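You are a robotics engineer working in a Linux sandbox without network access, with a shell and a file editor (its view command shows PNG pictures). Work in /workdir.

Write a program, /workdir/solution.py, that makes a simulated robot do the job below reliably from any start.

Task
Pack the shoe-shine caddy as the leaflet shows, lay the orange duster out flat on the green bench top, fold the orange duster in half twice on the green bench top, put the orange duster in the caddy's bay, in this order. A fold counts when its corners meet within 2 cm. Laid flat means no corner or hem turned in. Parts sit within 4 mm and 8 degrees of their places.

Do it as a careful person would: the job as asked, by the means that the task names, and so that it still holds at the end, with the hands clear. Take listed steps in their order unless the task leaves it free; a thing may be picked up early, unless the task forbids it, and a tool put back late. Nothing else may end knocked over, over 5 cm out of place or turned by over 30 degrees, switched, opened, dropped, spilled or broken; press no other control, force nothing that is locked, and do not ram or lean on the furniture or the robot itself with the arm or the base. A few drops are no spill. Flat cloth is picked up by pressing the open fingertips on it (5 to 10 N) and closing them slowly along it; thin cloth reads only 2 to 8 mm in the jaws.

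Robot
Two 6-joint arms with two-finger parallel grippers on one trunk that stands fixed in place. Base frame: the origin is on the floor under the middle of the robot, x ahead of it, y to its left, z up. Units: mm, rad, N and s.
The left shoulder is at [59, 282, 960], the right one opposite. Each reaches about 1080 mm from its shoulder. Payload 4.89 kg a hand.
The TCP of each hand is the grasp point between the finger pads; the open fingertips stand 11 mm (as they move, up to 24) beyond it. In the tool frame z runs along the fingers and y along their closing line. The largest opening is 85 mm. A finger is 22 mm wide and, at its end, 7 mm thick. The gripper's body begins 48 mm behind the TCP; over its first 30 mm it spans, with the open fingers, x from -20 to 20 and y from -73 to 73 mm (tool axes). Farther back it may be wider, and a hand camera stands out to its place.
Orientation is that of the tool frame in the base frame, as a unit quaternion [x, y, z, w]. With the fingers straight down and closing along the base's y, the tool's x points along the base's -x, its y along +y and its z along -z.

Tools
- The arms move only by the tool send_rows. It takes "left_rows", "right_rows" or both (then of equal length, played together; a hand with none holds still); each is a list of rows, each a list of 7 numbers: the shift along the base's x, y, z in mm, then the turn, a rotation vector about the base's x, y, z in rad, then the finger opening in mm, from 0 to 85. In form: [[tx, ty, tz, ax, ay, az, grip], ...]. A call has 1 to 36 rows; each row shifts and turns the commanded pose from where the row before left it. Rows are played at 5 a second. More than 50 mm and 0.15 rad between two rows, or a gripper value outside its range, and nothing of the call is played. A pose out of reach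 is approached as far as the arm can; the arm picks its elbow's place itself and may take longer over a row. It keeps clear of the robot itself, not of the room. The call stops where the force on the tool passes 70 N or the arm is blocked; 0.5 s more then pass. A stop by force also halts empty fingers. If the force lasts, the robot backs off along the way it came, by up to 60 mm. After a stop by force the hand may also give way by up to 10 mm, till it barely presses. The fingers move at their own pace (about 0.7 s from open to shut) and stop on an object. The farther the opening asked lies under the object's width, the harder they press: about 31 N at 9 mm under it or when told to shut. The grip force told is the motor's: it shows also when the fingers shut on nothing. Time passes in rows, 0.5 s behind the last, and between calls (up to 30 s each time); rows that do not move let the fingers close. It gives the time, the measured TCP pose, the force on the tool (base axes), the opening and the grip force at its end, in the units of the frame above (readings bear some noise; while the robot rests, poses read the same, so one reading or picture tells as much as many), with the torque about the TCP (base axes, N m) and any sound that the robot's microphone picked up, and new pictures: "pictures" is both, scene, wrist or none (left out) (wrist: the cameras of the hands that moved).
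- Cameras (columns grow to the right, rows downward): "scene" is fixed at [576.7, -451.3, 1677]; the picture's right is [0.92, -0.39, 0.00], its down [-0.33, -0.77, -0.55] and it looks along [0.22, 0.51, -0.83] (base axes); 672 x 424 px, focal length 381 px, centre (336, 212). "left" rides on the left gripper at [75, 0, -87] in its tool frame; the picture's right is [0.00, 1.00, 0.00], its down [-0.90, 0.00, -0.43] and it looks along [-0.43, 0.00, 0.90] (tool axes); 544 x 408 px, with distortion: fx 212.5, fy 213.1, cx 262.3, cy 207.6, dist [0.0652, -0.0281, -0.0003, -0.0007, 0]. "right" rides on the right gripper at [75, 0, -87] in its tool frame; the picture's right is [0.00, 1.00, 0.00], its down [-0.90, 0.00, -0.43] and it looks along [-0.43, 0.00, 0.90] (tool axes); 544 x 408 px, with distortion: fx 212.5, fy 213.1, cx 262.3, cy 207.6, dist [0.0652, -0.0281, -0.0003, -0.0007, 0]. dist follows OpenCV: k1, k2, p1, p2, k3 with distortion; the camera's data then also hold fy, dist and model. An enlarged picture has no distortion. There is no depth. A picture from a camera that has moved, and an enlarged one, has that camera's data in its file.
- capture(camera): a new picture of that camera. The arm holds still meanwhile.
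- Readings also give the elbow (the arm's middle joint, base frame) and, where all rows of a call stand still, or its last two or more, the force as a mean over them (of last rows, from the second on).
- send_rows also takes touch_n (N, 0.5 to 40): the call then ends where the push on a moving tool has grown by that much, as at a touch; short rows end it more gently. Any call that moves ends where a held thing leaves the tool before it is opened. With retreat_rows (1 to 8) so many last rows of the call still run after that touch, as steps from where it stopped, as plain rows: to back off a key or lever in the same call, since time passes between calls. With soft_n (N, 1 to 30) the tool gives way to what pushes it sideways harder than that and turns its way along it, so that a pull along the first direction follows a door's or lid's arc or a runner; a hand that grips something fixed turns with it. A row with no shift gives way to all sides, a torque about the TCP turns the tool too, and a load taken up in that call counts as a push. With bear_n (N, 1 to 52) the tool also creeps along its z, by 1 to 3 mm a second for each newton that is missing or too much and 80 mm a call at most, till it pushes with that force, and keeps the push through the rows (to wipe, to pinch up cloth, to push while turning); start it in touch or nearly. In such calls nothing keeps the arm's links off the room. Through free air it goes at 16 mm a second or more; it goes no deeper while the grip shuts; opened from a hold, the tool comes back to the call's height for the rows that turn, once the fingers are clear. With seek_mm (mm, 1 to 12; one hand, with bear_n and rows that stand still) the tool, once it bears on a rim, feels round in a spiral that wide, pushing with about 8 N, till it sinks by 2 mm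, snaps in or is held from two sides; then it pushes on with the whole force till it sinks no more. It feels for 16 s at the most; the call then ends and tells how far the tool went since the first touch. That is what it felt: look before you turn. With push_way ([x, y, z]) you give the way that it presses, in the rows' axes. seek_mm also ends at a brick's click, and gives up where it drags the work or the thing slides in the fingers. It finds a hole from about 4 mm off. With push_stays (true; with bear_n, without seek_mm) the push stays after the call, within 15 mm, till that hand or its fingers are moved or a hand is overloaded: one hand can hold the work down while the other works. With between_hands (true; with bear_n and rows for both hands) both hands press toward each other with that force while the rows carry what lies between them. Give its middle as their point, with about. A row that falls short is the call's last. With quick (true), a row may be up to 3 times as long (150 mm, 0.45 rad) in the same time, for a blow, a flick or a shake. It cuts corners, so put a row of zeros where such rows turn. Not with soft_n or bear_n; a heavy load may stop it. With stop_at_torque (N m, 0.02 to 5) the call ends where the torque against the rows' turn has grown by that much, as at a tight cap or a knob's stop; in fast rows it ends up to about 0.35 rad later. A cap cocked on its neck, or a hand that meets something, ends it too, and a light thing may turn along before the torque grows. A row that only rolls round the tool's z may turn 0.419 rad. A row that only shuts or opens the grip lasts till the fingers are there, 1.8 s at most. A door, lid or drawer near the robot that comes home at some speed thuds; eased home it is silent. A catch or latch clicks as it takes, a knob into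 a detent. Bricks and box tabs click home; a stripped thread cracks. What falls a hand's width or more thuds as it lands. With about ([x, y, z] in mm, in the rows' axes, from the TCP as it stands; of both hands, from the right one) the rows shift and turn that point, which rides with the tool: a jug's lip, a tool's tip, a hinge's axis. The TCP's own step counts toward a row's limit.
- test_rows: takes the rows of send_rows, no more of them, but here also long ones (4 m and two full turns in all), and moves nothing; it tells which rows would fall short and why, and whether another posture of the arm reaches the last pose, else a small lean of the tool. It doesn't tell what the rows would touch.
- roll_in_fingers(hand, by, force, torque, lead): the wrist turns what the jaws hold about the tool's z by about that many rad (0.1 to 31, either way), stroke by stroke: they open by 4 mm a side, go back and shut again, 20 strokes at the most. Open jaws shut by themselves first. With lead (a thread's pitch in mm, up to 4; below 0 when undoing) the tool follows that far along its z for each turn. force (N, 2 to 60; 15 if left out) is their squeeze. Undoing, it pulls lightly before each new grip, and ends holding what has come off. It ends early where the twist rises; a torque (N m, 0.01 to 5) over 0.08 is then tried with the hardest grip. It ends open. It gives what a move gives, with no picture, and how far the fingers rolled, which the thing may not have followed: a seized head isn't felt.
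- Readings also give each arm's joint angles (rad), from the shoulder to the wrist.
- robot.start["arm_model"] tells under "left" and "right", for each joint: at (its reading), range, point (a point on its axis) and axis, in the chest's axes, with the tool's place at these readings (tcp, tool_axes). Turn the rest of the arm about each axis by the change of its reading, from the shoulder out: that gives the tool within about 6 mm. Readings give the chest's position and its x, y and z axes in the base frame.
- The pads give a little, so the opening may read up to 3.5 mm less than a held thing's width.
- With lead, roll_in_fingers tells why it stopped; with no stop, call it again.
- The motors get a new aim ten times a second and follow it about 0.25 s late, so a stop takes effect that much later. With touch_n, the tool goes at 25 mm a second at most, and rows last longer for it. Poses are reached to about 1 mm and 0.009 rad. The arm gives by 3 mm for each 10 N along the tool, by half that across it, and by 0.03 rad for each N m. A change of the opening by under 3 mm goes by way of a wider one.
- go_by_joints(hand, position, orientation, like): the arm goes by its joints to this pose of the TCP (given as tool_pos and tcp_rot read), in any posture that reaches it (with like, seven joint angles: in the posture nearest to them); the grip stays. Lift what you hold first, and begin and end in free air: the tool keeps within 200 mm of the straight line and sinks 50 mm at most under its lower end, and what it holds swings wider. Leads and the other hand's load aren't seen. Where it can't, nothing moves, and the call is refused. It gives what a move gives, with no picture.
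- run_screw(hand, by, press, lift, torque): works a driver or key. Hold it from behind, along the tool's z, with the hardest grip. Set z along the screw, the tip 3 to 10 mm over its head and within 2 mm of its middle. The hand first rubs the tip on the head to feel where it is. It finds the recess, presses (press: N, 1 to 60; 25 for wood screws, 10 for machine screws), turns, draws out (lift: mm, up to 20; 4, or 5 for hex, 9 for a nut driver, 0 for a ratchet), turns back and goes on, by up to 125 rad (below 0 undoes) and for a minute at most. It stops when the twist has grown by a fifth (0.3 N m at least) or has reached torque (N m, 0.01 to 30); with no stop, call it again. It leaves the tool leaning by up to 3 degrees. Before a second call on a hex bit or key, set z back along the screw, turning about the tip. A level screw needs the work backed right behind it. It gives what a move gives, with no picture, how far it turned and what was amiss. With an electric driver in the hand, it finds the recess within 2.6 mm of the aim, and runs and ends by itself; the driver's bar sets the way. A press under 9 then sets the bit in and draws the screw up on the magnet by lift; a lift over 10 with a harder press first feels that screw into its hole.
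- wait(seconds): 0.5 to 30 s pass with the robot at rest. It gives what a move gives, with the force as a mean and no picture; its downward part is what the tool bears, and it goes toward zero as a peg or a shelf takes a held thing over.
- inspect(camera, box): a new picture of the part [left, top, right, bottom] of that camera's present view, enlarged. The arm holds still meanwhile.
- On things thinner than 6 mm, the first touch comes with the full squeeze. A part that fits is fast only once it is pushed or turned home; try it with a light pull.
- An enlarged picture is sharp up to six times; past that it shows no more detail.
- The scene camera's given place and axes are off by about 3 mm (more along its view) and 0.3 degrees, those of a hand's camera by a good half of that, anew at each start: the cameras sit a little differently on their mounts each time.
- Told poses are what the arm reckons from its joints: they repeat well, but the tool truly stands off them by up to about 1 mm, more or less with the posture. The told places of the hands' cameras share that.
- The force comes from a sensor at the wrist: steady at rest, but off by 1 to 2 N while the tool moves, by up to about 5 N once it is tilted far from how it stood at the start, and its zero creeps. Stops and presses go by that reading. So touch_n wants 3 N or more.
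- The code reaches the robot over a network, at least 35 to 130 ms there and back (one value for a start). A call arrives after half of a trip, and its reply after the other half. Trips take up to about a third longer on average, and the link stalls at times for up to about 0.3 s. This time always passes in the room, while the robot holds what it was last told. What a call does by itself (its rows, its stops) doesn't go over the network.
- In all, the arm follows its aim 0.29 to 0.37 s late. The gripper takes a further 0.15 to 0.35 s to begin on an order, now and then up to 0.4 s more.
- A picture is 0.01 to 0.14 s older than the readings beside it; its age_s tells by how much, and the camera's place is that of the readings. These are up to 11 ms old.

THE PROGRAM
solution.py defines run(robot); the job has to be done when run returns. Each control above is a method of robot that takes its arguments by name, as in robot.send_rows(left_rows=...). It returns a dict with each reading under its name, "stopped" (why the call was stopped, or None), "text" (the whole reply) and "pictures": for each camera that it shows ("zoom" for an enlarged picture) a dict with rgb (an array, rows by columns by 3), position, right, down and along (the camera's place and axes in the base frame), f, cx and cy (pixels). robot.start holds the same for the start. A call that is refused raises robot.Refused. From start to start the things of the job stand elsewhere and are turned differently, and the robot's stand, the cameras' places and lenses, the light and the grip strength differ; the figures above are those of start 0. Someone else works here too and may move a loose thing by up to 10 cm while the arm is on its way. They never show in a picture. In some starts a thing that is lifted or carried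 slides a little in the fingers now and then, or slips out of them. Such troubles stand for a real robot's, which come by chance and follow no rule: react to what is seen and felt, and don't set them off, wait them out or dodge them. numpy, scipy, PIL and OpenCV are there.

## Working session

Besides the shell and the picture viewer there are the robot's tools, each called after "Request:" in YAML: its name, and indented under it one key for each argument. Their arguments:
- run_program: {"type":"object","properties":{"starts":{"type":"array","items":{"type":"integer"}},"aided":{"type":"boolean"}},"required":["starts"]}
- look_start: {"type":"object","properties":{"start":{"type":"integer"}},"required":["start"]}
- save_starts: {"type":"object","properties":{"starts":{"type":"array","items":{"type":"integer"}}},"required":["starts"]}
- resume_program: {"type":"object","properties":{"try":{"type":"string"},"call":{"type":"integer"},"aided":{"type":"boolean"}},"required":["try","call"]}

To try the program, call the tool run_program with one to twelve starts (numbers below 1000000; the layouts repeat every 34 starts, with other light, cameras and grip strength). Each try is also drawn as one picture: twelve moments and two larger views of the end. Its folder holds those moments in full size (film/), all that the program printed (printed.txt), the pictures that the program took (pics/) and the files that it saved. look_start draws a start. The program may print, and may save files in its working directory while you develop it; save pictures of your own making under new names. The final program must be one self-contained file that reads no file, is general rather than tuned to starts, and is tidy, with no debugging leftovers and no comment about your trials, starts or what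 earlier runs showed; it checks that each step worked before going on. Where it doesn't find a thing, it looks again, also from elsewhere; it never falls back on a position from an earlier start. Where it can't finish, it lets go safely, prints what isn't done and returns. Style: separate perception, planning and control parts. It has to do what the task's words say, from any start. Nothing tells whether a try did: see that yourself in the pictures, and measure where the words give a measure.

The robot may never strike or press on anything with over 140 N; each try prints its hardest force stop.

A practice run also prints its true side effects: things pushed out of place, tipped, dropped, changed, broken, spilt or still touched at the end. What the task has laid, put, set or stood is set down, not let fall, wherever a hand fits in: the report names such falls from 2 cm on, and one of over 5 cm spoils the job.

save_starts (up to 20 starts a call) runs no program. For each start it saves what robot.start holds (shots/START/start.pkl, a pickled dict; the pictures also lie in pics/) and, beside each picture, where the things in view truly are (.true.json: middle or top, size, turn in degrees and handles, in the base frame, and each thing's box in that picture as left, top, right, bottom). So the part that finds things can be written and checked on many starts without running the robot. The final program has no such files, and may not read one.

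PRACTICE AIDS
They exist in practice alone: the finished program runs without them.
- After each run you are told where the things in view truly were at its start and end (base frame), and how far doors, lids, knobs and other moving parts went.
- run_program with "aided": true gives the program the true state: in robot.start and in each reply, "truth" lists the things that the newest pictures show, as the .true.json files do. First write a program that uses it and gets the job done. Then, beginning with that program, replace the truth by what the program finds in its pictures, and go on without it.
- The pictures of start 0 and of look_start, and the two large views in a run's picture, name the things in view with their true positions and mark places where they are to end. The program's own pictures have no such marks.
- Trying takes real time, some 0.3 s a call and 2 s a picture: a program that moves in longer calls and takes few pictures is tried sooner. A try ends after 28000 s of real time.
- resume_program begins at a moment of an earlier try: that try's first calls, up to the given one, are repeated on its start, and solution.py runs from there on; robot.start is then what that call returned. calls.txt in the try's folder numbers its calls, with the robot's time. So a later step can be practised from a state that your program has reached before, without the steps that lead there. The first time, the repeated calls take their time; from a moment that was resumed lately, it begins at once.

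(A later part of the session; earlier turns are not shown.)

```bash
cd /workdir; cat src/c1_see.py src/c2_things.py
```

```text
# ======================================================================================
# Perception: colours and outlines
# ======================================================================================

class Sight(View):
    """A view in which each pixel is weighed against the known colours."""

    @cached_property
    def tones(self):
        """Each pixel in the measures of COLOURS."""
        rgb = cv2.GaussianBlur(self.rgb.astype(np.float32), (0, 0), 0.7)
        red, green, blue = np.moveaxis(rgb, -1, 0)
        bench = (green > 1.1 * red) & (green > 1.06 * blue) & (green > 35)
        base = np.median(rgb[bench], 0) if bench.mean() > 0.01 else np.array([100.0, 125.0, 97.0])
        logs = np.log(rgb + 8) - np.log(base + 8)
        return np.dstack([logs.mean(2), logs[..., 0] - logs[..., 1], logs[..., 2] - logs[..., 1]]
                         ).astype(np.float32)

    @cached_property
    def likeness(self):
        """For each known colour, how surely each pixel is of it, from 0 to 1."""
        odds = {name: np.exp(-0.5 * colour_misfit(self.tones, name)) for name in COLOURS}
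        total = sum(odds.values()) + 1e-3
        return {name: (odd / total).astype(np.float32) for name, odd in odds.items()}


def colour_misfit(tones, name):
    """How ill tones fit a colour that shade may darken and gloss may take part of the way to cream."""
    matt = np.float32(COLOURS[name])
    slack = 0.07 + 0.11 * np.hypot(*matt[1:])
    misfits = []
    for gloss in (0.0,) if name in ("wood", "cream", "orange") else (0.0, 0.25, 0.5):
        light, red, blue = np.moveaxis(tones - matt - gloss * (np.float32(COLOURS["cream"]) - matt), -1, 0)
        misfits.append((light / np.where(light < 0, 0.45, 0.3)) ** 2
                       + (red ** 2 + blue ** 2) / slack ** 2 + 2 * gloss)
    return np.minimum.reduce(misfits)


def colour_map(sights, points, colour):
    """How surely the points are of a colour in every sight that shows them; NaN where none does."""
    maps = [np.where(sight.shows(points), sight.sample(sight.likeness[colour], points), np.nan)
            for sight in sights]
    return np.fmin.reduce(maps)


def top_map(sights, points, colour):
    """How surely the points lie on something of a colour. Gloss only adds light, so the colour is
    judged in the sight that shows each point darkest."""
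    lights = np.array([np.where(sight.shows(points), sight.sample(sight.tones[..., 0], points), np.inf)
                       for sight in sights])
    colours = np.array([colour_map([sight], points, colour) for sight in sights])
    bare = np.fmax.reduce([colour_map([sight], points, "green") for sight in sights])
    return (1 - bare) * np.take_along_axis(colours, lights.argmin(0)[None], 0)[0]


def search_shape(shown, grid, shape, yaws, allowed=True):
    """Where a flat shape best fills a colour map and its surroundings don't: score, place, yaw."""
    reach = int((np.hypot(shape.half_length, shape.half_width) + 6 * grid.step) / grid.step)
    offsets = (np.stack(np.indices((2 * reach + 1,) * 2), -1) - reach) * grid.step
    seen, shown = np.isfinite(shown).astype(np.float32), np.nan_to_num(shown).astype(np.float32)

    def mean_over(kernel):
        kernel = (kernel / kernel.sum()).astype(np.float32)
        total, share = (cv2.filter2D(image, -1, kernel, borderType=cv2.BORDER_CONSTANT)
                        for image in (shown, seen))
        return total / np.maximum(share, 0.7)

    best = (-1.0, None, 0.0)
    for yaw in yaws:
        beyond = shape.side_distance(offsets @ turn2(yaw)) / grid.step
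        score = np.where(allowed, mean_over(beyond < -0.5) - mean_over((beyond > 1) & (beyond < 5)), -1.0)
        cell = np.unravel_index(score.argmax(), score.shape)
        if score[cell] > best[0]:
            best = (float(score[cell]), grid.place(cell), yaw)
    return best


def line_points(view, frame, corners, hidden):
    """Points along the convex outline of some corners, and its outward normals in the picture."""
    pixels = view.project(out_of(frame, corners))
    hull = cv2.convexHull(pixels.astype(np.float32), returnPoints=False)[:, 0]
    ends = np.roll(hull, -1)
    sides = pixels[ends] - pixels[hull]
    lengths = np.linalg.norm(sides, axis=1)
    run = np.r_[0, np.cumsum(lengths)]
    marks = np.arange(0.5, run[-1], max(4.0, run[-1] / 160))
    side = np.searchsorted(run, marks) - 1
    share = ((marks - run[side]) / lengths[side])[:, None]
    points = corners[hull[side]] * (1 - share) + corners[ends[side]] * share
    normals = sides[side, ::-1] * [1, -1] / lengths[side, None]
    shown = view.shows(out_of(frame, points), hidden)
    return points[shown], normals[shown]


def outline_points(view, frame, pieces, hidden, rims=()):
    """What the view should show of a thing's outlines: those of its pieces and of some flat rims."""
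    lines = [line_points(view, frame, rim, hidden) for rim in rims]
    hidden = hidden.copy()
    eye = into(frame, view.origin)
    for piece in sorted(pieces, key=lambda piece: piece.distance(eye)):
        lines.append(line_points(view, frame, piece.corners, hidden))
        view.cover(hidden, out_of(frame, piece.corners))
    return [np.vstack(column) for column in zip(*lines)]


def nearest_edges(view, places, normals, reach):
    """The pixels where the colour changes most, up to reach mm along each normal, and mm a pixel."""
    scale = np.maximum((places - view.origin) @ view.axes[2], 1.0) / view.focal[0]
    steps = np.linspace(-1, 1, 41)
    probes = steps * (reach / scale + 1.0)[:, None]
    pixels = (view.project(places)[:, None] + probes[..., None] * normals[:, None]).astype(np.float32)
    roots = cv2.GaussianBlur(np.sqrt(view.rgb.astype(np.float32) + 8), (0, 0), 0.9)
    change = np.gradient(cv2.remap(roots, pixels[..., 0], pixels[..., 1], cv2.INTER_CUBIC), axis=1)
    change = ndimage.gaussian_filter1d(change, 1.5, axis=1)
    strength = np.abs(change.mean(2)) + 3 * change.std(2)
    best = (strength * (1 - 0.5 * steps ** 2)).argmax(1)
    return pixels[np.arange(len(best)), best], scale


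def fit_outlines(views, frame_for, spread, pieces, rims=(), reaches=(4.0, 2.5, 1.5, 1.5)):
    """Fit a thing's outlines to the views. frame_for(values, view) is its frame for some values,
    which are expected within spread of zero. Gives the values and the share of outline found."""
    values, spread = np.zeros(len(spread)), np.array(spread, float)
    for reach in reaches:
        found = []
        for view in views:
            frame = frame_for(values, view)
            points, normals = outline_points(view, frame, pieces, view.hidden, rims)
            if len(points):
                found.append((view, points, normals, *nearest_edges(view, out_of(frame, points), normals, reach)))
        if sum(len(one[1]) for one in found) < 15:
            return values, 0.0

        def gaps(values):
            return np.concatenate([np.sum((view.project(out_of(frame_for(values, view), points)) - pixels)
                                          * normals, 1) * scale for view, points, normals, pixels, scale in found])

        def misfits(values):
            gap = gaps(values) / (0.3 * reach)
            return np.r_[0.5 * np.sign(gap) * np.sqrt(np.log1p(gap ** 2)), values / spread]

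        values = optimize.least_squares(misfits, values, x_scale=spread, max_nfev=20).x
    return values, float(np.mean(np.abs(gaps(values)) < np.maximum(np.concatenate([one[4] for one in found]), 0.8)))


# ======================================================================================
# Perception: the bench, the caddy, the leaflet and the parts
# ======================================================================================

@dataclass(eq=False)
class Part:
    kind: Kind
    colour: str
    frame: np.ndarray = None  # None while it is not known where the part is
    hole: tuple = None
    last: np.ndarray = None  # where it was when it was lost from sight
    relayed: bool = False
    packed: bool = False

    @property
    def name(self):
        return f"{self.colour} {self.kind.name}"

    def lose(self, near):
        self.frame, self.last = None, np.array(near[:2])


@dataclass
class Scene:
    """What is known of the things on the bench."""
    parts: list
    caddy: np.ndarray = None
    bench: np.ndarray = None  # its front right corner
    leaflet: list = field(default_factory=list)

    @property
    def loose(self):
        return [part for part in self.parts if not part.packed]

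    @property
    def missing(self):
        return {part for part in self.loose if part.frame is None}

    def on_bench(self, xy, margin=0.0):
        return np.all((xy > self.bench + margin) & (xy < self.bench + BENCH_SIZE - margin), -1)

    def floor_at(self, xy):
        """The height of the bay's floor over the bay, else of the bench."""
        return BENCH_Z + CADDY_FLOOR * (BAY.side_distance(into(self.caddy, at(xy, 0))) < 0)

    def side_of(self, xy):
        """1 to the caddy's left, -1 to its right, 0 in line with it."""
        y = into(self.caddy, at(xy, 0))[1]
        return np.sign(y) * (abs(y) > BAY_BLOCK.half_width)

    def seat(self, part):
        """The frame of a part that sits in its hole."""
        return self.caddy @ frame_at(at(part.hole, CADDY_FLOOR), np.pi / 2)

    def is_seated(self, part, frame):
        off = np.linalg.inv(self.seat(part)) @ frame
        askew = 0.0 if part.kind.round else abs(wrap(yaw_of(off), np.pi))
        return np.linalg.norm(out_of(off, part.kind.middle) - part.kind.middle) < 3.5 and max(tilt_of(off), askew) < 0.1

    def things(self, but=None):
        """What stands on the bench, as frames with prisms."""
        things = list(self.leaflet)
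        if self.caddy is not None:
            things += [(self.caddy, piece) for piece in (HOLE_BLOCK, BAY, *BAY_WALLS)]
        for part in self.parts:
            frame = self.seat(part) if part.packed else part.frame
            if part is not but and frame is not None:
                things += [(frame, piece) for piece in part.kind.bulk]
        return things

    def room(self):
        """The bench, the walls and the shelf; till the bench is found, as near as they can be."""
        if self.bench is None:
            return [(frame_at(BENCH_Z * UP), BENCH_TOP), (frame_at((FAR, -495, BENCH_Z)), WALL_SHELF)]
        return [(frame_at(at(self.bench, BENCH_Z)), piece) for piece in (BENCH_TOP, WALL_SHELF, *WALLS)]


def largest_patch(mask):
    labels, count = ndimage.label(mask)
    return labels == 1 + np.bincount(labels.ravel())[1:].argmax() if count else mask


def green_area(sights, grid):
    """The part of the bench that the sights show, with all that stands on it."""
    maps = [colour_map([sight], grid.points(BENCH_Z), "green") for sight in sights]
    green = largest_patch(ndimage.binary_opening(np.fmax.reduce(maps) > 0.6, iterations=2))
    area = np.zeros(grid.shape, np.uint8)
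    if green.any():
        cv2.fillConvexPoly(area, cv2.convexHull(np.argwhere(green)[:, ::-1].astype(np.int32)), 1)
    return area > 0


def find_bench(sights):
    """The bench's front right corner."""
    grid = Grid((100, -1000), (1500, 1100), 4.0)
    cells = np.argwhere(green_area(sights, grid))
    return grid.place(np.percentile(cells, 0.3, axis=0)) if len(cells) else None


def find_caddy(sight):
    """The caddy's frame and the share of its outlines that the sight bears out, or None."""
    grid = Grid((100, -800), (1400, 900), 5.0)
    wood, green = (colour_map([sight], grid.points(BENCH_Z + CADDY_TOP), colour) for colour in ("wood", "green"))
    whole = Prism(185, 120, 0, 0)
    score, xy, yaw = search_shape(wood - green, grid, whole, np.arange(0, np.pi, np.pi / 36), green_area([sight], grid))
    if score < 0.85:
        return None
    frames = [frame_at(at(xy, BENCH_Z), wrap(yaw + turn)) for turn in (0, np.pi)]
    return fit_caddy([sight], max(frames, key=partial(dots_shown, sight)), (12.0, 8.0, 5.0, 3.0))


def dots_shown(sight, caddy):
    """How much of the tins' and pots' holes is dark, if the caddy stands so."""
    floors = np.array([Prism.disc(7, 0, 0, hole).rim(CADDY_FLOOR) for hole in (*TIN.holes, *POT.holes)])
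    return np.nansum([colour_map([sight], out_of(caddy, floors), colour) for colour in ("black", "brown", "red", "blue")])


def read_dots(sights, scene):
    """Give each part the hole whose floor bears its colour."""
    patch = np.stack(np.indices((5, 5)), -1) * 2.0 - 4.0
    for kind in LEAFLET_ORDER:
        parts = [part for part in scene.parts if part.kind is kind]
        floors = [out_of(scene.caddy, np.dstack([patch + hole, np.full((5, 5), CADDY_FLOOR)]))
                  for hole in kind.holes]
        votes = [[sum(np.nansum(colour_map([sight], floor, part.colour)) for sight in sights)
                  for floor in floors] for part in parts]
        for i, j in zip(*optimize.linear_sum_assignment(votes, maximize=True)):
            parts[i].hole = kind.holes[j]


def find_leaflet(sight, scene):
    """The leaflet and its stand as obstacles, from the line along which it meets the bench."""
    grid = Grid(scene.bench + 10, scene.bench + BENCH_SIZE - 10, 3.0)
    white = largest_patch(ndimage.binary_opening(colour_map([sight], grid.points(BENCH_Z), "cream") > 0.5))
    columns = np.flatnonzero(white.any(0))
    if len(columns) * grid.step < 200:
        return []
    front = grid.place(np.c_[white.argmax(0)[columns], columns])
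    foot = max((front[np.abs((front - a) @ left_of(unit(b - a))) < 4]
                for a, b in itertools.combinations(front[::8], 2)), key=len)
    _, way, _ = fit_line(foot)
    half = max(np.ptp(foot @ way) / 2, LEAFLET_WIDTH - np.ptp(foot @ way) / 2) + 3
    frame = frame_at(at((foot[0] + foot[-1]) / 2, BENCH_Z), angle_of(way) - np.pi / 2)
    return [(frame @ frame_at(turn=(0, LEAFLET_SLOPE, 0)), Prism.box((0, 90), (-half, half), (0, 305))),
            (frame, Prism.box((95, 200), (-half, half), (0, 170)))]


def hole_rims():
    rims = []
    for kind in LEAFLET_ORDER:
        foot = kind.foot
        length, width = foot.half_length + HOLE_PLAY, foot.half_width + HOLE_PLAY
        for hole in kind.holes:
            shape = Prism.disc(width, 0, 0, hole) if kind.round else Prism(width, length, 0, 0, 0, hole)
            rims.append(shape.rim(CADDY_TOP))
    return rims


def fit_caddy(sights, caddy, reaches=(4.0, 2.5, 1.5)):
    values, found = fit_outlines(sights, lambda values, _: nudged(caddy, *values), (8, 8, 0.05),
                                 (HOLE_BLOCK, BAY_BLOCK), hole_rims(), reaches)
    return nudged(caddy, *values), found


def fit_mount(sights, caddy):
    """How a hand's camera truly sits, from several sights of the caddy; also the caddy's frame."""
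    def frame_for(values, sight):
        seen = sight.frame @ frame_at(values[3:6], turn=values[6:])
        return sight.frame @ np.linalg.inv(seen) @ nudged(caddy, *values[:3])

    values, found = fit_outlines(sights, frame_for, (8, 8, 0.05, 2, 2, 3, 0.003, 0.003, 0.003),
                                 (HOLE_BLOCK, BAY_BLOCK), hole_rims(), (6.0, 4.0, 2.5, 1.5, 1.5))
    return frame_at(values[3:6], turn=values[6:]), nudged(caddy, *values[:3]), found


def fit_part(sights, kind, frame):
    values, found = fit_outlines(sights, lambda values, _: nudged(frame, *values),
                                 (6, 6, 1e-4 if kind.round and not tilt_of(frame) else 0.15), kind.pieces)
    return nudged(frame, *values), found


def side_misfits(sights, frame):
    """How ill each colour of dauber fits the side of the dauber at this frame; None where no side shows."""
    points = out_of(frame, np.array([Prism.disc(9.5, 0, 0).rim(z) for z in range(4, 36, 3)]))
    tones = []
    for sight in sights:
        hidden = sight.hidden.copy()
        sight.cover(hidden, out_of(frame, DAUBER.cap.corners))
        tones += list(sight.sample(sight.tones, points)[sight.shows(points, hidden)])
    if len(tones) < 30:
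        return None
    return {colour: np.linalg.norm((np.median(tones, 0) - SHADED[colour]) / (0.5, 0.2, 0.2))
            for colour in DAUBER.colours}


def find_parts(sights, scene):
    """Look for the loose parts whose place is not known, the large ones first."""
    grid = Grid(scene.bench, scene.bench + BENCH_SIZE, 2.0)

    def find_top(kind, colour):
        points = grid.points(BENCH_Z + kind.cap.high)
        low = grid.points(BENCH_Z + 10)
        free = np.all([piece.distance(into(frame, low)) > 6 for frame, piece in scene.things()] + others, 0)
        shown = top_map(sights, points, colour)
        if kind is TIN:
            shown = np.where(np.isnan(shown), shown, ndimage.grey_closing(np.nan_to_num(shown), 5))
        yaws = [0.0] if kind.round else np.arange(0, np.pi, np.pi / 24)
        score, xy, yaw = search_shape(shown, grid, kind.cap, yaws, free)
        if score < 0.55:
            return None
        near = sorted(sights, key=lambda sight: np.linalg.norm(sight.origin[:2] - xy))[:3]
        frame, _ = fit_part(near, kind, frame_at(at(xy, BENCH_Z), yaw))
        others.append(kind.foot.distance(into(frame, low)) > 6)
        return frame

    others = [scene.on_bench(grid.points(0)[..., :2], 8)]
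    for kind in (BRUSH, TIN, POT):
        for part in scene.loose:
            if part.kind is kind and part.frame is None:
                part.frame = find_top(kind, part.colour)
    daubers = [part for part in scene.loose if part.kind is DAUBER and part.frame is None]
    frames = [frame for frame in (find_top(DAUBER, "wood") for _ in daubers) if frame is not None]
    judged = [(frame, misfits) for frame in frames if (misfits := side_misfits(sights, frame))]
    table = np.reshape([[misfits[part.colour] for part in daubers] for _, misfits in judged], (len(judged), len(daubers)))
    for i, j in zip(*optimize.linear_sum_assignment(table)):
        if table[i, j] < min(judged[i][1].values()) + 1.0:
            daubers[j].frame = judged[i][0]


def top_points(kind, frame):
    shares = np.array([0.15, 0.4, 0.85])[:, None, None]
    return out_of(frame, kind.cap.rim(0) * shares + kind.cap.high * UP)


def top_shown(sight, kind, frame):
    """How much of a part's top hides the bench at this frame; None where the sight does not reach it."""
    bare = colour_map([sight], top_points(kind, frame), "green")
    return 1 - float(np.nanmean(bare)) if np.isfinite(bare).mean() > 0.6 else None


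def fit_held(sight, kind, pose, hold):
    """How a part sits in the jaws now, given as its frame in the tool frame, as hold is."""
    def fit_from(first):
        def slid(values):
            return frame_at(first + values[:3], turn=(0, values[3], 0)) @ hold

        values, found = fit_outlines([sight], lambda values, _: pose.frame @ slid(values),
                                     (2, 0.4, 1, 0.015), kind.pieces, reaches=(3.0, 2.0, 1.5))
        return slid(values), found - 0.004 * np.linalg.norm(first)

    return max((fit_from(np.array([x, 0.0, 0.0])) for x in (0, -3, 3)), key=lambda fit: fit[1])
```

```bash
cd /workdir; cat src/c2_z_stray.py src/h_work.py src/i_pack.py
```

```text
# ======================================================================================
# Perception: a part that has slipped or fallen, and may lie anyhow
# ======================================================================================

def colour_gains(sight, scene, part):
    """For each colour of a part, how much each pixel speaks for it rather than for the bench or the caddy.
    A colour counts for nothing where a known thing has it."""
    odds = {name: np.exp(-0.5 * colour_misfit(sight.tones, name)) for name in COLOURS}
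    for name, shaded in SHADED.items():
        odds[name] += np.exp(-0.5 * (((sight.tones - np.float32(shaded)) / np.float32((0.5, 0.09, 0.14))) ** 2).sum(2))
    total = sum(odds.values()) + 1e-3
    known = {name: sight.hidden.copy() for name in COLOURS}
    in_front = sight.hidden.copy()
    for frame, piece in scene.things(but=part):
        sight.cover(known["wood"] if frame is scene.caddy else in_front, out_of(frame, piece.corners))
    for frame, piece in scene.leaflet:
        for mask in known.values():
            sight.cover(mask, out_of(frame, piece.corners))
    for one in scene.parts:
        sight.cover(known[one.colour], out_of(scene.seat(one), replace(one.kind.foot, high=0).corners))
        frame = scene.seat(one) if one.packed else one.frame
        for piece, paint in one.kind.coat(one.colour) if frame is not None and one is not part else ():
            sight.cover(known[paint], out_of(frame, piece.corners))
    return {paint: (odds[paint] * (1 - known[paint]) - (odds["green"] + odds["wood"] * (paint != "wood")) * (1 - in_front)) / total
            for _, paint in part.kind.coat(part.colour)}


def stray_spots(sight, scene, part):
    """Where the sight shows the part's colour with no known thing to account for it, the largest patches first."""
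    grid = Grid(scene.bench, scene.bench + BENCH_SIZE, 2.0)
    points = grid.points(BENCH_Z + 30)
    gain = sight.sample(colour_gains(sight, scene, part)[part.colour], points)
    labels, count = ndimage.label(ndimage.binary_opening((gain > 0.3) & sight.shows(points), iterations=2))
    patches = sorted((points[labels == i + 1][:, :2] for i in range(count)), key=len, reverse=True)
    return [patch.mean(0) for patch in patches if 150 < len(patch) * grid.step ** 2 < 9000]


def paint_judge(sights, gains, part, near):
    """A function that tells what share of the part's silhouettes has its colours, were it at a frame near a point."""
    coat, shrink = part.kind.coat(part.colour), 3
    corners = np.array([piece.corners for piece, _ in coat])
    area = len(sights) * part.kind.size[0] * part.kind.cap.high
    shares = [[cv2.resize(gain[paint], None, fx=1 / shrink, fy=1 / shrink, interpolation=cv2.INTER_AREA)
               * (shrink * np.linalg.norm(near - sight.origin) / sight.focal[0]) ** 2 / area for _, paint in coat]
              for sight, gain in zip(sights, gains)]

    def merit(frame):
        total, points = 0.0, out_of(frame, corners)
        for sight, images in zip(sights, shares):
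            pixels = np.round(16 * ((sight.project(points) + 0.5) / shrink - 0.5)).astype(np.int32)
            labels = np.zeros(images[0].shape, np.uint8)
            for i in range(len(coat))[::1 if into(frame, sight.origin)[2] > part.kind.middle[2] else -1]:
                cv2.fillConvexPoly(labels, cv2.convexHull(pixels[i]), i + 1, shift=4)
            total += sum(image[labels == i + 1].sum() for i, image in enumerate(images))
        return total

    return merit


def colour_core(sights, gains, xy):
    """The point near xy where the gains of all the sights are highest."""
    grid = Grid(xy - 50, xy + 50, 4.0)
    points = np.array([grid.points(BENCH_Z + z) for z in range(8, 90, 4)])
    shown = sum(sight.sample(gain, points.reshape(len(points), -1, 3)) for sight, gain in zip(sights, gains))
    return points.reshape(-1, 3)[ndimage.uniform_filter(shown.reshape(points.shape[:3]), 5, mode="constant").argmax()]


def find_stray(sights, scene, part, xy):
    """The frame of a part that lies anyhow near xy, how well its colours fit and the share of outline found."""
    kind = part.kind
    gains = [colour_gains(sight, scene, part) for sight in sights]
    core = colour_core(sights, [gain[part.colour] for gain in gains], xy)
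    merit = paint_judge(sights, gains, part, core)
    steps = np.array([1, 1, 1, 0.035, 0.035, 1e-4 if kind.round else 0.035])

    def moved(frame, values):
        return frame @ frame_at(kind.middle + values[:3], turn=values[3:]) @ frame_at(-kind.middle)

    def climb(frame, size, tries):
        simplex = np.vstack([np.zeros(6), np.diag(size * steps)])
        best = optimize.minimize(lambda values: -merit(moved(frame, values)), np.zeros(6), method="Nelder-Mead",
                                 options=dict(initial_simplex=simplex, maxfev=tries))
        return moved(frame, best.x)

    def sharpen(frame):
        values, found = fit_outlines(sights, lambda values, _: moved(frame, values), 3 * steps, kind.pieces)
        return moved(frame, values), merit(moved(frame, values)), found

    tilts = (0.3, np.pi / 2, np.pi - 0.3) if kind.round else (0.0, 0.6)
    frames = [frame_at(core, yaw) @ frame_at(turn=(tilt, 0, 0)) @ frame_at(-kind.middle)
              for tilt in tilts for yaw in np.arange(8) * np.pi / 4]
    frames = sorted((climb(frame, 8, 150) for frame in frames), key=merit)[-5:]
    return max((sharpen(climb(frame, 4, 300)) for frame in frames), key=lambda fit: fit[1] + fit[2])


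def settled(frame, kind):
    """A found frame made exactly upright if it is nearly so, else given a level y if the part is round."""
    middle, tilt = out_of(frame, kind.middle), tilt_of(frame)
    if tilt < 0.1:
        floor = min(BENCH_Z + np.array([0, CADDY_FLOOR, CADDY_TOP]), key=lambda z: abs(z - frame[2, 3]))
        return frame_at(at(middle, floor if abs(floor - frame[2, 3]) < 4 else frame[2, 3]), yaw_of(frame))
    if kind.round:
        return frame_at(middle, angle_of(frame[:2, 2])) @ frame_at(turn=(0, tilt, 0)) @ frame_at(-kind.middle)
    return frame


class Workplace:
    """Leads the hands round the things on the bench and keeps the scene up to date."""

    FREE_OF_FINGERS = (100, 0, 425, 243)
    # Two rounds of spots to look at, in the caddy's frame.
    SURVEY = (((-110, -260), (-110, -430), (70, -430), (220, -370), (90, -240)),
              ((0, -330), (-100, 0), (120, 0), (300, -250), (-100, 260), (150, 260)))

    def __init__(self, robot):
        self.hands = Hands(robot)
        self.arms = self.hands.arms
        self.scene = Scene([Part(kind, colour) for kind in LEAFLET_ORDER for colour in kind.colours])

    def obstacles(self, hand, but=None):
        """What a hand has to keep clear of once the other one is parked."""
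        return obstacles_for(self.arms, self.scene, hand, but)

    def follow(self, paths, **options):
        """Go through poses in free air."""
        stop = self.hands.move(paths, **options)
        if stop or any(np.linalg.norm(self.hands.pose(hand).pos - way[-1].pos) > 14 for hand, way in paths.items()):
            raise Trouble(stop or "a hand fell short of its goal")

    def lead(self, hand, goal, opening):
        """Take an empty hand to a pose, round the other one as it stands."""
        arm, start = self.arms[hand], self.hands.pose(hand)
        if np.linalg.norm(start.pos - goal.pos) < 3 and start.turn_to(goal) < 0.03:
            return
        obstacles = obstacles_for(self.arms, self.scene, hand, other_at=self.hands.pose(other(hand)))
        way = plan_way(arm, start, goal, max(opening, self.hands.width(hand)), obstacles)
        if way is None:
            raise NoWay(f"no clear way for the {hand} hand")
        self.follow({hand: way}, opening={hand: opening}, rest=1)

    def park(self, hand):
        self.lead(hand, parked_pose(self.arms[hand], self.scene), 85.0)

    def travel(self, hand, goal, opening=85.0):
        """Take an empty hand to a pose, the other one out of its way."""
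        self.park(other(hand))
        self.lead(hand, goal, opening)

    def bring(self, goals, opening):
        """Take one empty hand or both to their poses."""
        starts = {hand: self.hands.pose(hand) for hand in goals}
        if all(np.linalg.norm((starts[hand].pos - goal.pos)[:2]) < 110 for hand, goal in goals.items()) and len(goals) > 1:
            paths = {hand: [starts[hand].toward(goal, share) for share in (0.25, 0.5, 0.75, 1)] for hand, goal in goals.items()}
            if paths_are_clear(self.arms, self.scene, paths, 85):
                self.follow({hand: [goal] for hand, goal in goals.items()}, opening=dict.fromkeys(goals, opening))
                return
        first, *second = sorted(goals, key=lambda hand: np.linalg.norm(self.hands.pose(hand).pos - goals[hand].pos))
        self.travel(first, goals[first], opening)
        for hand in second:
            self.lead(hand, goals[hand], opening)

    def rise(self, hand, by):
        """Draw a hand straight up, and toward its shoulder where it could not reach otherwise."""
        arm, pose = self.arms[hand], self.hands.pose(hand)
        inward = at(unit((arm.base - pose.pos)[:2]), 0)
        ways = [[pose.moved(30 * UP), pose.moved(by * UP + back * inward)] for back in (0, 15, -15, 40)]
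        self.hands.move({hand: next((way for way in ways if arm.reaches(way[-1])), ways[0][:1])}, step=25)

    def go_to_look(self, hand, target, distance, turn=0.0):
        """Bring a hand's camera over a point; tells whether the arm can do that."""
        poses = look_poses(self.arms[hand], at(target, BENCH_Z), distance, self.obstacles(hand), turn)
        for pose in itertools.islice(poses, 0, 7, 3):
            try:
                self.travel(hand, pose)
                return True
            except NoWay:
                continue
        return False

    def look(self, hand, target, distance, turn=0.0):
        """Sights from over a point: one, or none where the arm can't get there."""
        return [self.hands.sight(hand, self.FREE_OF_FINGERS)] if self.go_to_look(hand, target, distance, turn) else []

    def nearer_hand(self, xy):
        return min(HANDS, key=lambda hand: np.linalg.norm(self.arms[hand].base[:2] - xy[:2]) + 120 * (hand == "left"))

    def get_bearings(self):
        """Find the caddy, the bench and the leaflet from high above."""
        scene, sights, best = self.scene, [], 0.65
        for target in ((540, -80), (720, -120), (450, -130), (600, 100), (850, 0)):
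            if best < 0.8 and self.go_to_look("right", target, 560, turn=-0.4):
                sights.append(self.hands.sight("right"))
                caddy, found = find_caddy(sights[-1]) or (None, 0.0)
                if found > best:
                    scene.caddy, best = caddy, found
        if scene.caddy is None:
            raise Trouble("the caddy is not to be seen")
        for spot in ((170, 0, 0), (-100, -330, 0)):
            scene.bench = find_bench(sights)
            if self.go_to_look("right", out_of(scene.caddy, spot), 520, turn=-0.3):
                sights.append(self.hands.sight("right"))
        scene.bench = find_bench(sights)
        scene.leaflet = min(filter(None, (find_leaflet(sight, scene) for sight in sights)),
                            key=lambda pieces: pieces[0][1].half_width, default=[])

    def calibrate(self, hand):
        """Learn how a hand's camera sits by looking at the caddy from several sides."""
        if hand in self.hands.mounts:
            return
        target = out_of(self.scene.caddy, (60, 0, 0))
        for _ in range(2):
            sights = [sight for distance, turn in ((260, -1.9), (400, 0.0), (260, 1.4))
                      for sight in self.look(hand, target, distance, turn)]
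            mount, caddy, found = fit_mount(sights, self.scene.caddy)
            if len(sights) > 1 and found > 0.6:
                self.hands.mounts[hand], self.scene.caddy = mount, caddy
                return
            self.refind_caddy(hand)
        raise Trouble(f"the {hand} camera can't make out the caddy")

    def refind_caddy(self, hand):
        for distance, turn in ((480, 0.0), (560, 0.8)):
            if self.go_to_look(hand, out_of(self.scene.caddy, (-60, 0, 0)), distance, turn):
                caddy, found = find_caddy(self.hands.sight(hand)) or (None, 0.0)
                if found > 0.65:
                    self.scene.caddy = caddy
                    return
        raise Trouble("the caddy is lost from sight")

    def check_parts(self, sight):
        """Forget the places of loose parts that the sight shows not to be there."""
        for part in self.scene.loose:
            shown = None if part.frame is None else top_shown(sight, part.kind, part.frame)
            if shown is not None and shown < 0.75:
                part.lose(part.frame[:2, 3])

    def look_round(self, hand, xy):
        """Close sights of a spot from three sides."""
        outward = angle_of(xy - self.arms[hand].base[:2])
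        box = Prism(60, 60, BENCH_Z, BENCH_Z + 80, 60, tuple(xy)).corners
        return [self.hands.close_up(hand, box) for offset in ((20, 150), (-110, 0), (20, -150))
                if self.go_to_look(hand, xy + turn2(outward) @ offset, 300)]

    def search(self, part, spots):
        """Look for a part that may lie anyhow, round one spot after the other."""
        for spot in spots:
            hand = self.nearer_hand(spot)
            self.calibrate(hand)
            for sight in self.look(hand, spot, 420):
                for xy in stray_spots(sight, self.scene, part)[:2]:
                    sights = self.look_round(hand, xy)
                    frame, merit, found = find_stray(sights, self.scene, part, xy) if len(sights) > 1 else (None, 0, 0)
                    note("stray", part, sights, xy, frame, merit, found)
                    if merit > 0.25 and found > 0.4:
                        part.frame = settled(frame, part.kind)
                        return

    def survey(self):
        """Search the bench for the upright parts whose place is not known, beside the caddy first."""
        scene, sights = self.scene, []
        for spots in self.SURVEY:
            for spot in spots:
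                hand = "right" if spot[1] <= 0 else "left"
                self.calibrate(hand)
                sights += self.look(hand, out_of(scene.caddy, at(spot, 0)), 400)
            for sight in sights:
                self.check_parts(sight)
            find_parts(sights, scene)
            if not scene.missing:
                return


# ======================================================================================
# The job: packing the caddy
# ======================================================================================

class Packer:
    """Seats the parts in the leaflet's order."""

    TRIES = 9

    def __init__(self, place):
        self.place, self.hands, self.scene = place, place.hands, place.scene
        self.sought = set()  # parts that the last search did not find

    def pack(self):
        place, scene = self.place, self.scene
        read_dots(place.look("right", out_of(scene.caddy, (100, 0, 0)), 330), scene)
        for kind in LEAFLET_ORDER:
            while parts := [part for part in scene.loose if part.kind is kind]:
                self.pack_part(choose_next(place.arms, scene, parts))

    def pack_part(self, part):
        for _ in range(self.TRIES):
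            try:
                self.make_trip(part)
            except Trouble as trouble:
                print(f"{part.name}: {trouble}; looking again")
                self.let_go()
            if part.packed:
                return
        raise Trouble(f"the {part.name} is not in its place")

    def let_go(self):
        for hand in HANDS:
            if self.hands.pose(hand).pos[2] < BENCH_Z + 140:
                self.place.rise(hand, 90)

    def locate(self, part):
        """Make sure where the part and its neighbours stand."""
        place, scene = self.place, self.scene
        if part.frame is not None:
            hand = place.nearer_hand(part.frame[:2, 3])
            place.calibrate(hand)
            for sight in place.look(hand, part.frame[:2, 3], 340):
                place.check_parts(sight)
        if part.frame is None and part.last is not None:
            place.search(part, [part.last])
        if part.frame is None or not scene.missing <= self.sought:
            note("survey", part, [one.name for one in scene.loose if one.frame is None])
            place.survey()
            self.sought = scene.missing
            note("surveyed", part)
        if part.frame is None:
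            place.search(part, [out_of(scene.caddy, at(spot, 0))[:2] for spots in place.SURVEY for spot in spots])
        if part.frame is None:
            raise Trouble("not to be seen")

    def make_trip(self, part):
        self.locate(part)
        part.packed = self.scene.is_seated(part, part.frame)
        if part.packed:
            return
        planner = TransferPlanner(self.place.arms, self.scene, part)
        trip = planner.plan()
        note("trip", part, trip)
        if trip is None:
            part.lose(part.frame[:2, 3])
            raise Trouble("no way to move it")
        self.place.calibrate(trip.pick.grasp.hand)
        origin = self.take(part, trip.pick)
        try:
            self.lift(part, origin.grasp)
            self.carry(part, trip.put)
            if not trip.seats:
                self.set_down(part, trip.put)
                part.relayed = not tilt_of(origin.frame)
            elif not self.seat(part, trip.put):
                self.put_back(part, [*itertools.islice(planner.havens(origin.grasp), 6), origin])
        except Trouble as trouble:
            note("trouble", part, trouble)
            if self.holds(origin.grasp):
                self.put_back(part, [origin])
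                self.place.refind_caddy(origin.grasp.hand)
            raise

    def put_back(self, part, stands):
        """Set the held part down at the first stand that it can be carried to. It may have slid in the jaws."""
        for stand in stands:
            try:
                self.carry(part, stand)
            except NoWay:
                continue
            break
        self.set_down(part, stand)
        part.lose(stand.frame[:2, 3])

    def holds(self, grasp):
        hand = grasp.hand
        return self.hands.opening[hand] == 0 and -4.5 < self.hands.width(hand) - grasp.width < 2.5

    def take(self, part, stand):
        """Close the jaws on a part; gives the stand as it truly was."""
        hands, hand, kind = self.hands, stand.grasp.hand, part.kind
        self.place.travel(hand, hover(self.place.arms[hand], stand.pose), stand.opening)
        sight = hands.close_up(hand, out_of(part.frame, kind.foot.corners * 1.3))
        frame, found = fit_part([sight], kind, part.frame)
        note("pick", part, frame, found, stand)
        part.lose(frame[:2, 3])
        if (top_shown(sight, kind, frame) or 0) < 0.8 or found < 0.5:
            raise Trouble("it is not where it was")
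        stand = stand.carried_to(frame)
        self.place.follow({hand: [stand.pose.at_height(hands.pose(hand).pos[2] - 10)]})
        if hands.move({hand: [stand.pose]}, step=8, touch_n=6) and hands.move({hand: [stand.pose]}, step=4, touch_n=4):
            raise Trouble("the fingers met something on the way down")
        self.settle(hand, stand.pose)
        hands.work_jaws({hand: [0, 0]})
        note("gripped", part, hand)
        if not self.holds(stand.grasp):
            hands.work_jaws({hand: [stand.opening] * 2})
            raise Trouble("the jaws did not close on it")
        return stand

    def settle(self, hand, pose):
        for _ in range(2):
            if np.linalg.norm(self.hands.pose(hand).pos - pose.pos) > 0.6:
                self.hands.move({hand: [pose]}, rest=1)

    def check_hold(self, part, grasp):
        if not self.holds(grasp):
            part.lose(self.hands.pose(grasp.hand).pos)
            raise Trouble("it slipped out of the fingers")

    def convey(self, part, grasp, way):
        try:
            self.place.follow({grasp.hand: way}, step=30, rest=1)
        finally:
            self.check_hold(part, grasp)

    def lift(self, part, grasp):
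        pose = self.hands.pose(grasp.hand)
        self.convey(part, grasp, [hover(self.place.arms[grasp.hand], pose) or pose.moved(30 * UP)])

    def carry(self, part, stand):
        """Bring the held part over a stand."""
        grasp, hand = stand.grasp, stand.grasp.hand
        arm = self.place.arms[hand]
        way = plan_carry(arm, self.hands.pose(hand), hover(arm, stand.pose) or stand.pose.moved(30 * UP), grasp.width,
                         self.place.obstacles(hand, but=part), load_points(grasp.hold, part.kind))
        if way is None:
            raise NoWay("no clear way to carry it")
        self.convey(part, grasp, way)

    def aim(self, part, stand):
        """The pose that brings the part's foot, as the part now sits in the jaws, to a stand."""
        hands, grasp, hand = self.hands, stand.grasp, stand.grasp.hand
        pose = hands.pose(hand)
        sight = hands.close_up(hand, out_of(pose.frame @ grasp.hold, part.kind.foot.corners * 1.3))
        hold, found = fit_held(sight, part.kind, pose, grasp.hold)
        note("held", part, hold, found, stand)
        return stand.pose.moved(stand.pose.rot @ (grasp.hold - hold)[:3, 3] * (found > 0.5))

    def set_down(self, part, stand):
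        hand = stand.grasp.hand
        goal = self.aim(part, stand)
        self.hands.move({hand: [goal.at_height(self.hands.pose(hand).pos[2] - 10), goal.moved(-4 * UP)]}, step=5, touch_n=4)
        self.check_hold(part, stand.grasp)
        self.release(stand)
        part.frame = stand.frame

    def release(self, stand):
        hand = stand.grasp.hand
        self.hands.work_jaws({hand: [stand.opening] * 2})
        self.place.rise(hand, 70)

    def sight_holes(self, part, grasp):
        """Make sure where the caddy stands, looking past the held part."""
        hands, scene = self.hands, self.scene
        sight = hands.sight(grasp.hand, (62, 0, 462, 300))
        sight.cover(sight.hidden, out_of(hands.pose(grasp.hand).frame @ grasp.hold, part.kind.foot.corners * 1.1))
        for packed in (one for one in scene.parts if one.packed):
            sight.cover(sight.hidden, out_of(scene.seat(packed), packed.kind.foot.corners))
        caddy, found = fit_caddy([sight], scene.caddy)
        note("caddy", part, caddy, found)
        if found < 0.5:
            raise Trouble("the caddy is not where it was")
        scene.caddy = caddy

    def seat(self, part, stand):
        """Put the held part in its hole and let go; tells whether that could be done."""
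        hand = stand.grasp.hand
        for _ in range(2):
            self.sight_holes(part, stand.grasp)
            seat = self.scene.seat(part)
            stand = stand.carried_to(seat)
            if self.insert(part, stand, self.aim(part, stand)):
                break
            self.lift(part, stand.grasp)
        else:
            return False
        self.release(stand)
        frame, found = fit_part([self.hands.close_up(hand, out_of(seat, part.kind.foot.corners * 1.3))], part.kind, seat)
        part.lose(seat[:2, 3])
        part.packed = found > 0.5 and self.scene.is_seated(part, frame)
        note("left", part, hand, frame, found)
        return True

    def insert(self, part, stand, goal):
        """Lower the held part into its hole, feeling for it if need be; tells whether it is in."""
        hands, hand = self.hands, stand.grasp.hand
        press = dict(push_way=DOWN, bear_n=5)

        def high():
            self.check_hold(part, stand.grasp)
            return hands.pose(hand).pos[2] - goal.pos[2] > 2.5

        above = goal.moved((CADDY_TOP - CADDY_FLOOR + 5) * UP)
        if hands.move({hand: [above.at_height(hands.pose(hand).pos[2]), above]}, step=8, rest=1, touch_n=8):
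            return False
        self.settle(hand, above)
        stop = hands.move({hand: [goal.moved(-2 * UP * (not stand.tip))]}, step=2, touch_n=6)
        note("down", part, hand, goal, stop)
        if high():
            hands.work_jaws({hand: [0, 0, 0]}, seek_mm=4, **press)
            note("seek", part, hand, goal, None)
        if high() and not part.kind.round:
            for shift in (2.5, -5.0):
                if high():
                    hands.move({hand: [hands.pose(hand).moved(shift * stand.frame[:3, 0])]}, step=1, rest=2, **press)
                    note("slide", part, hand, goal, None)
        return not high()
```

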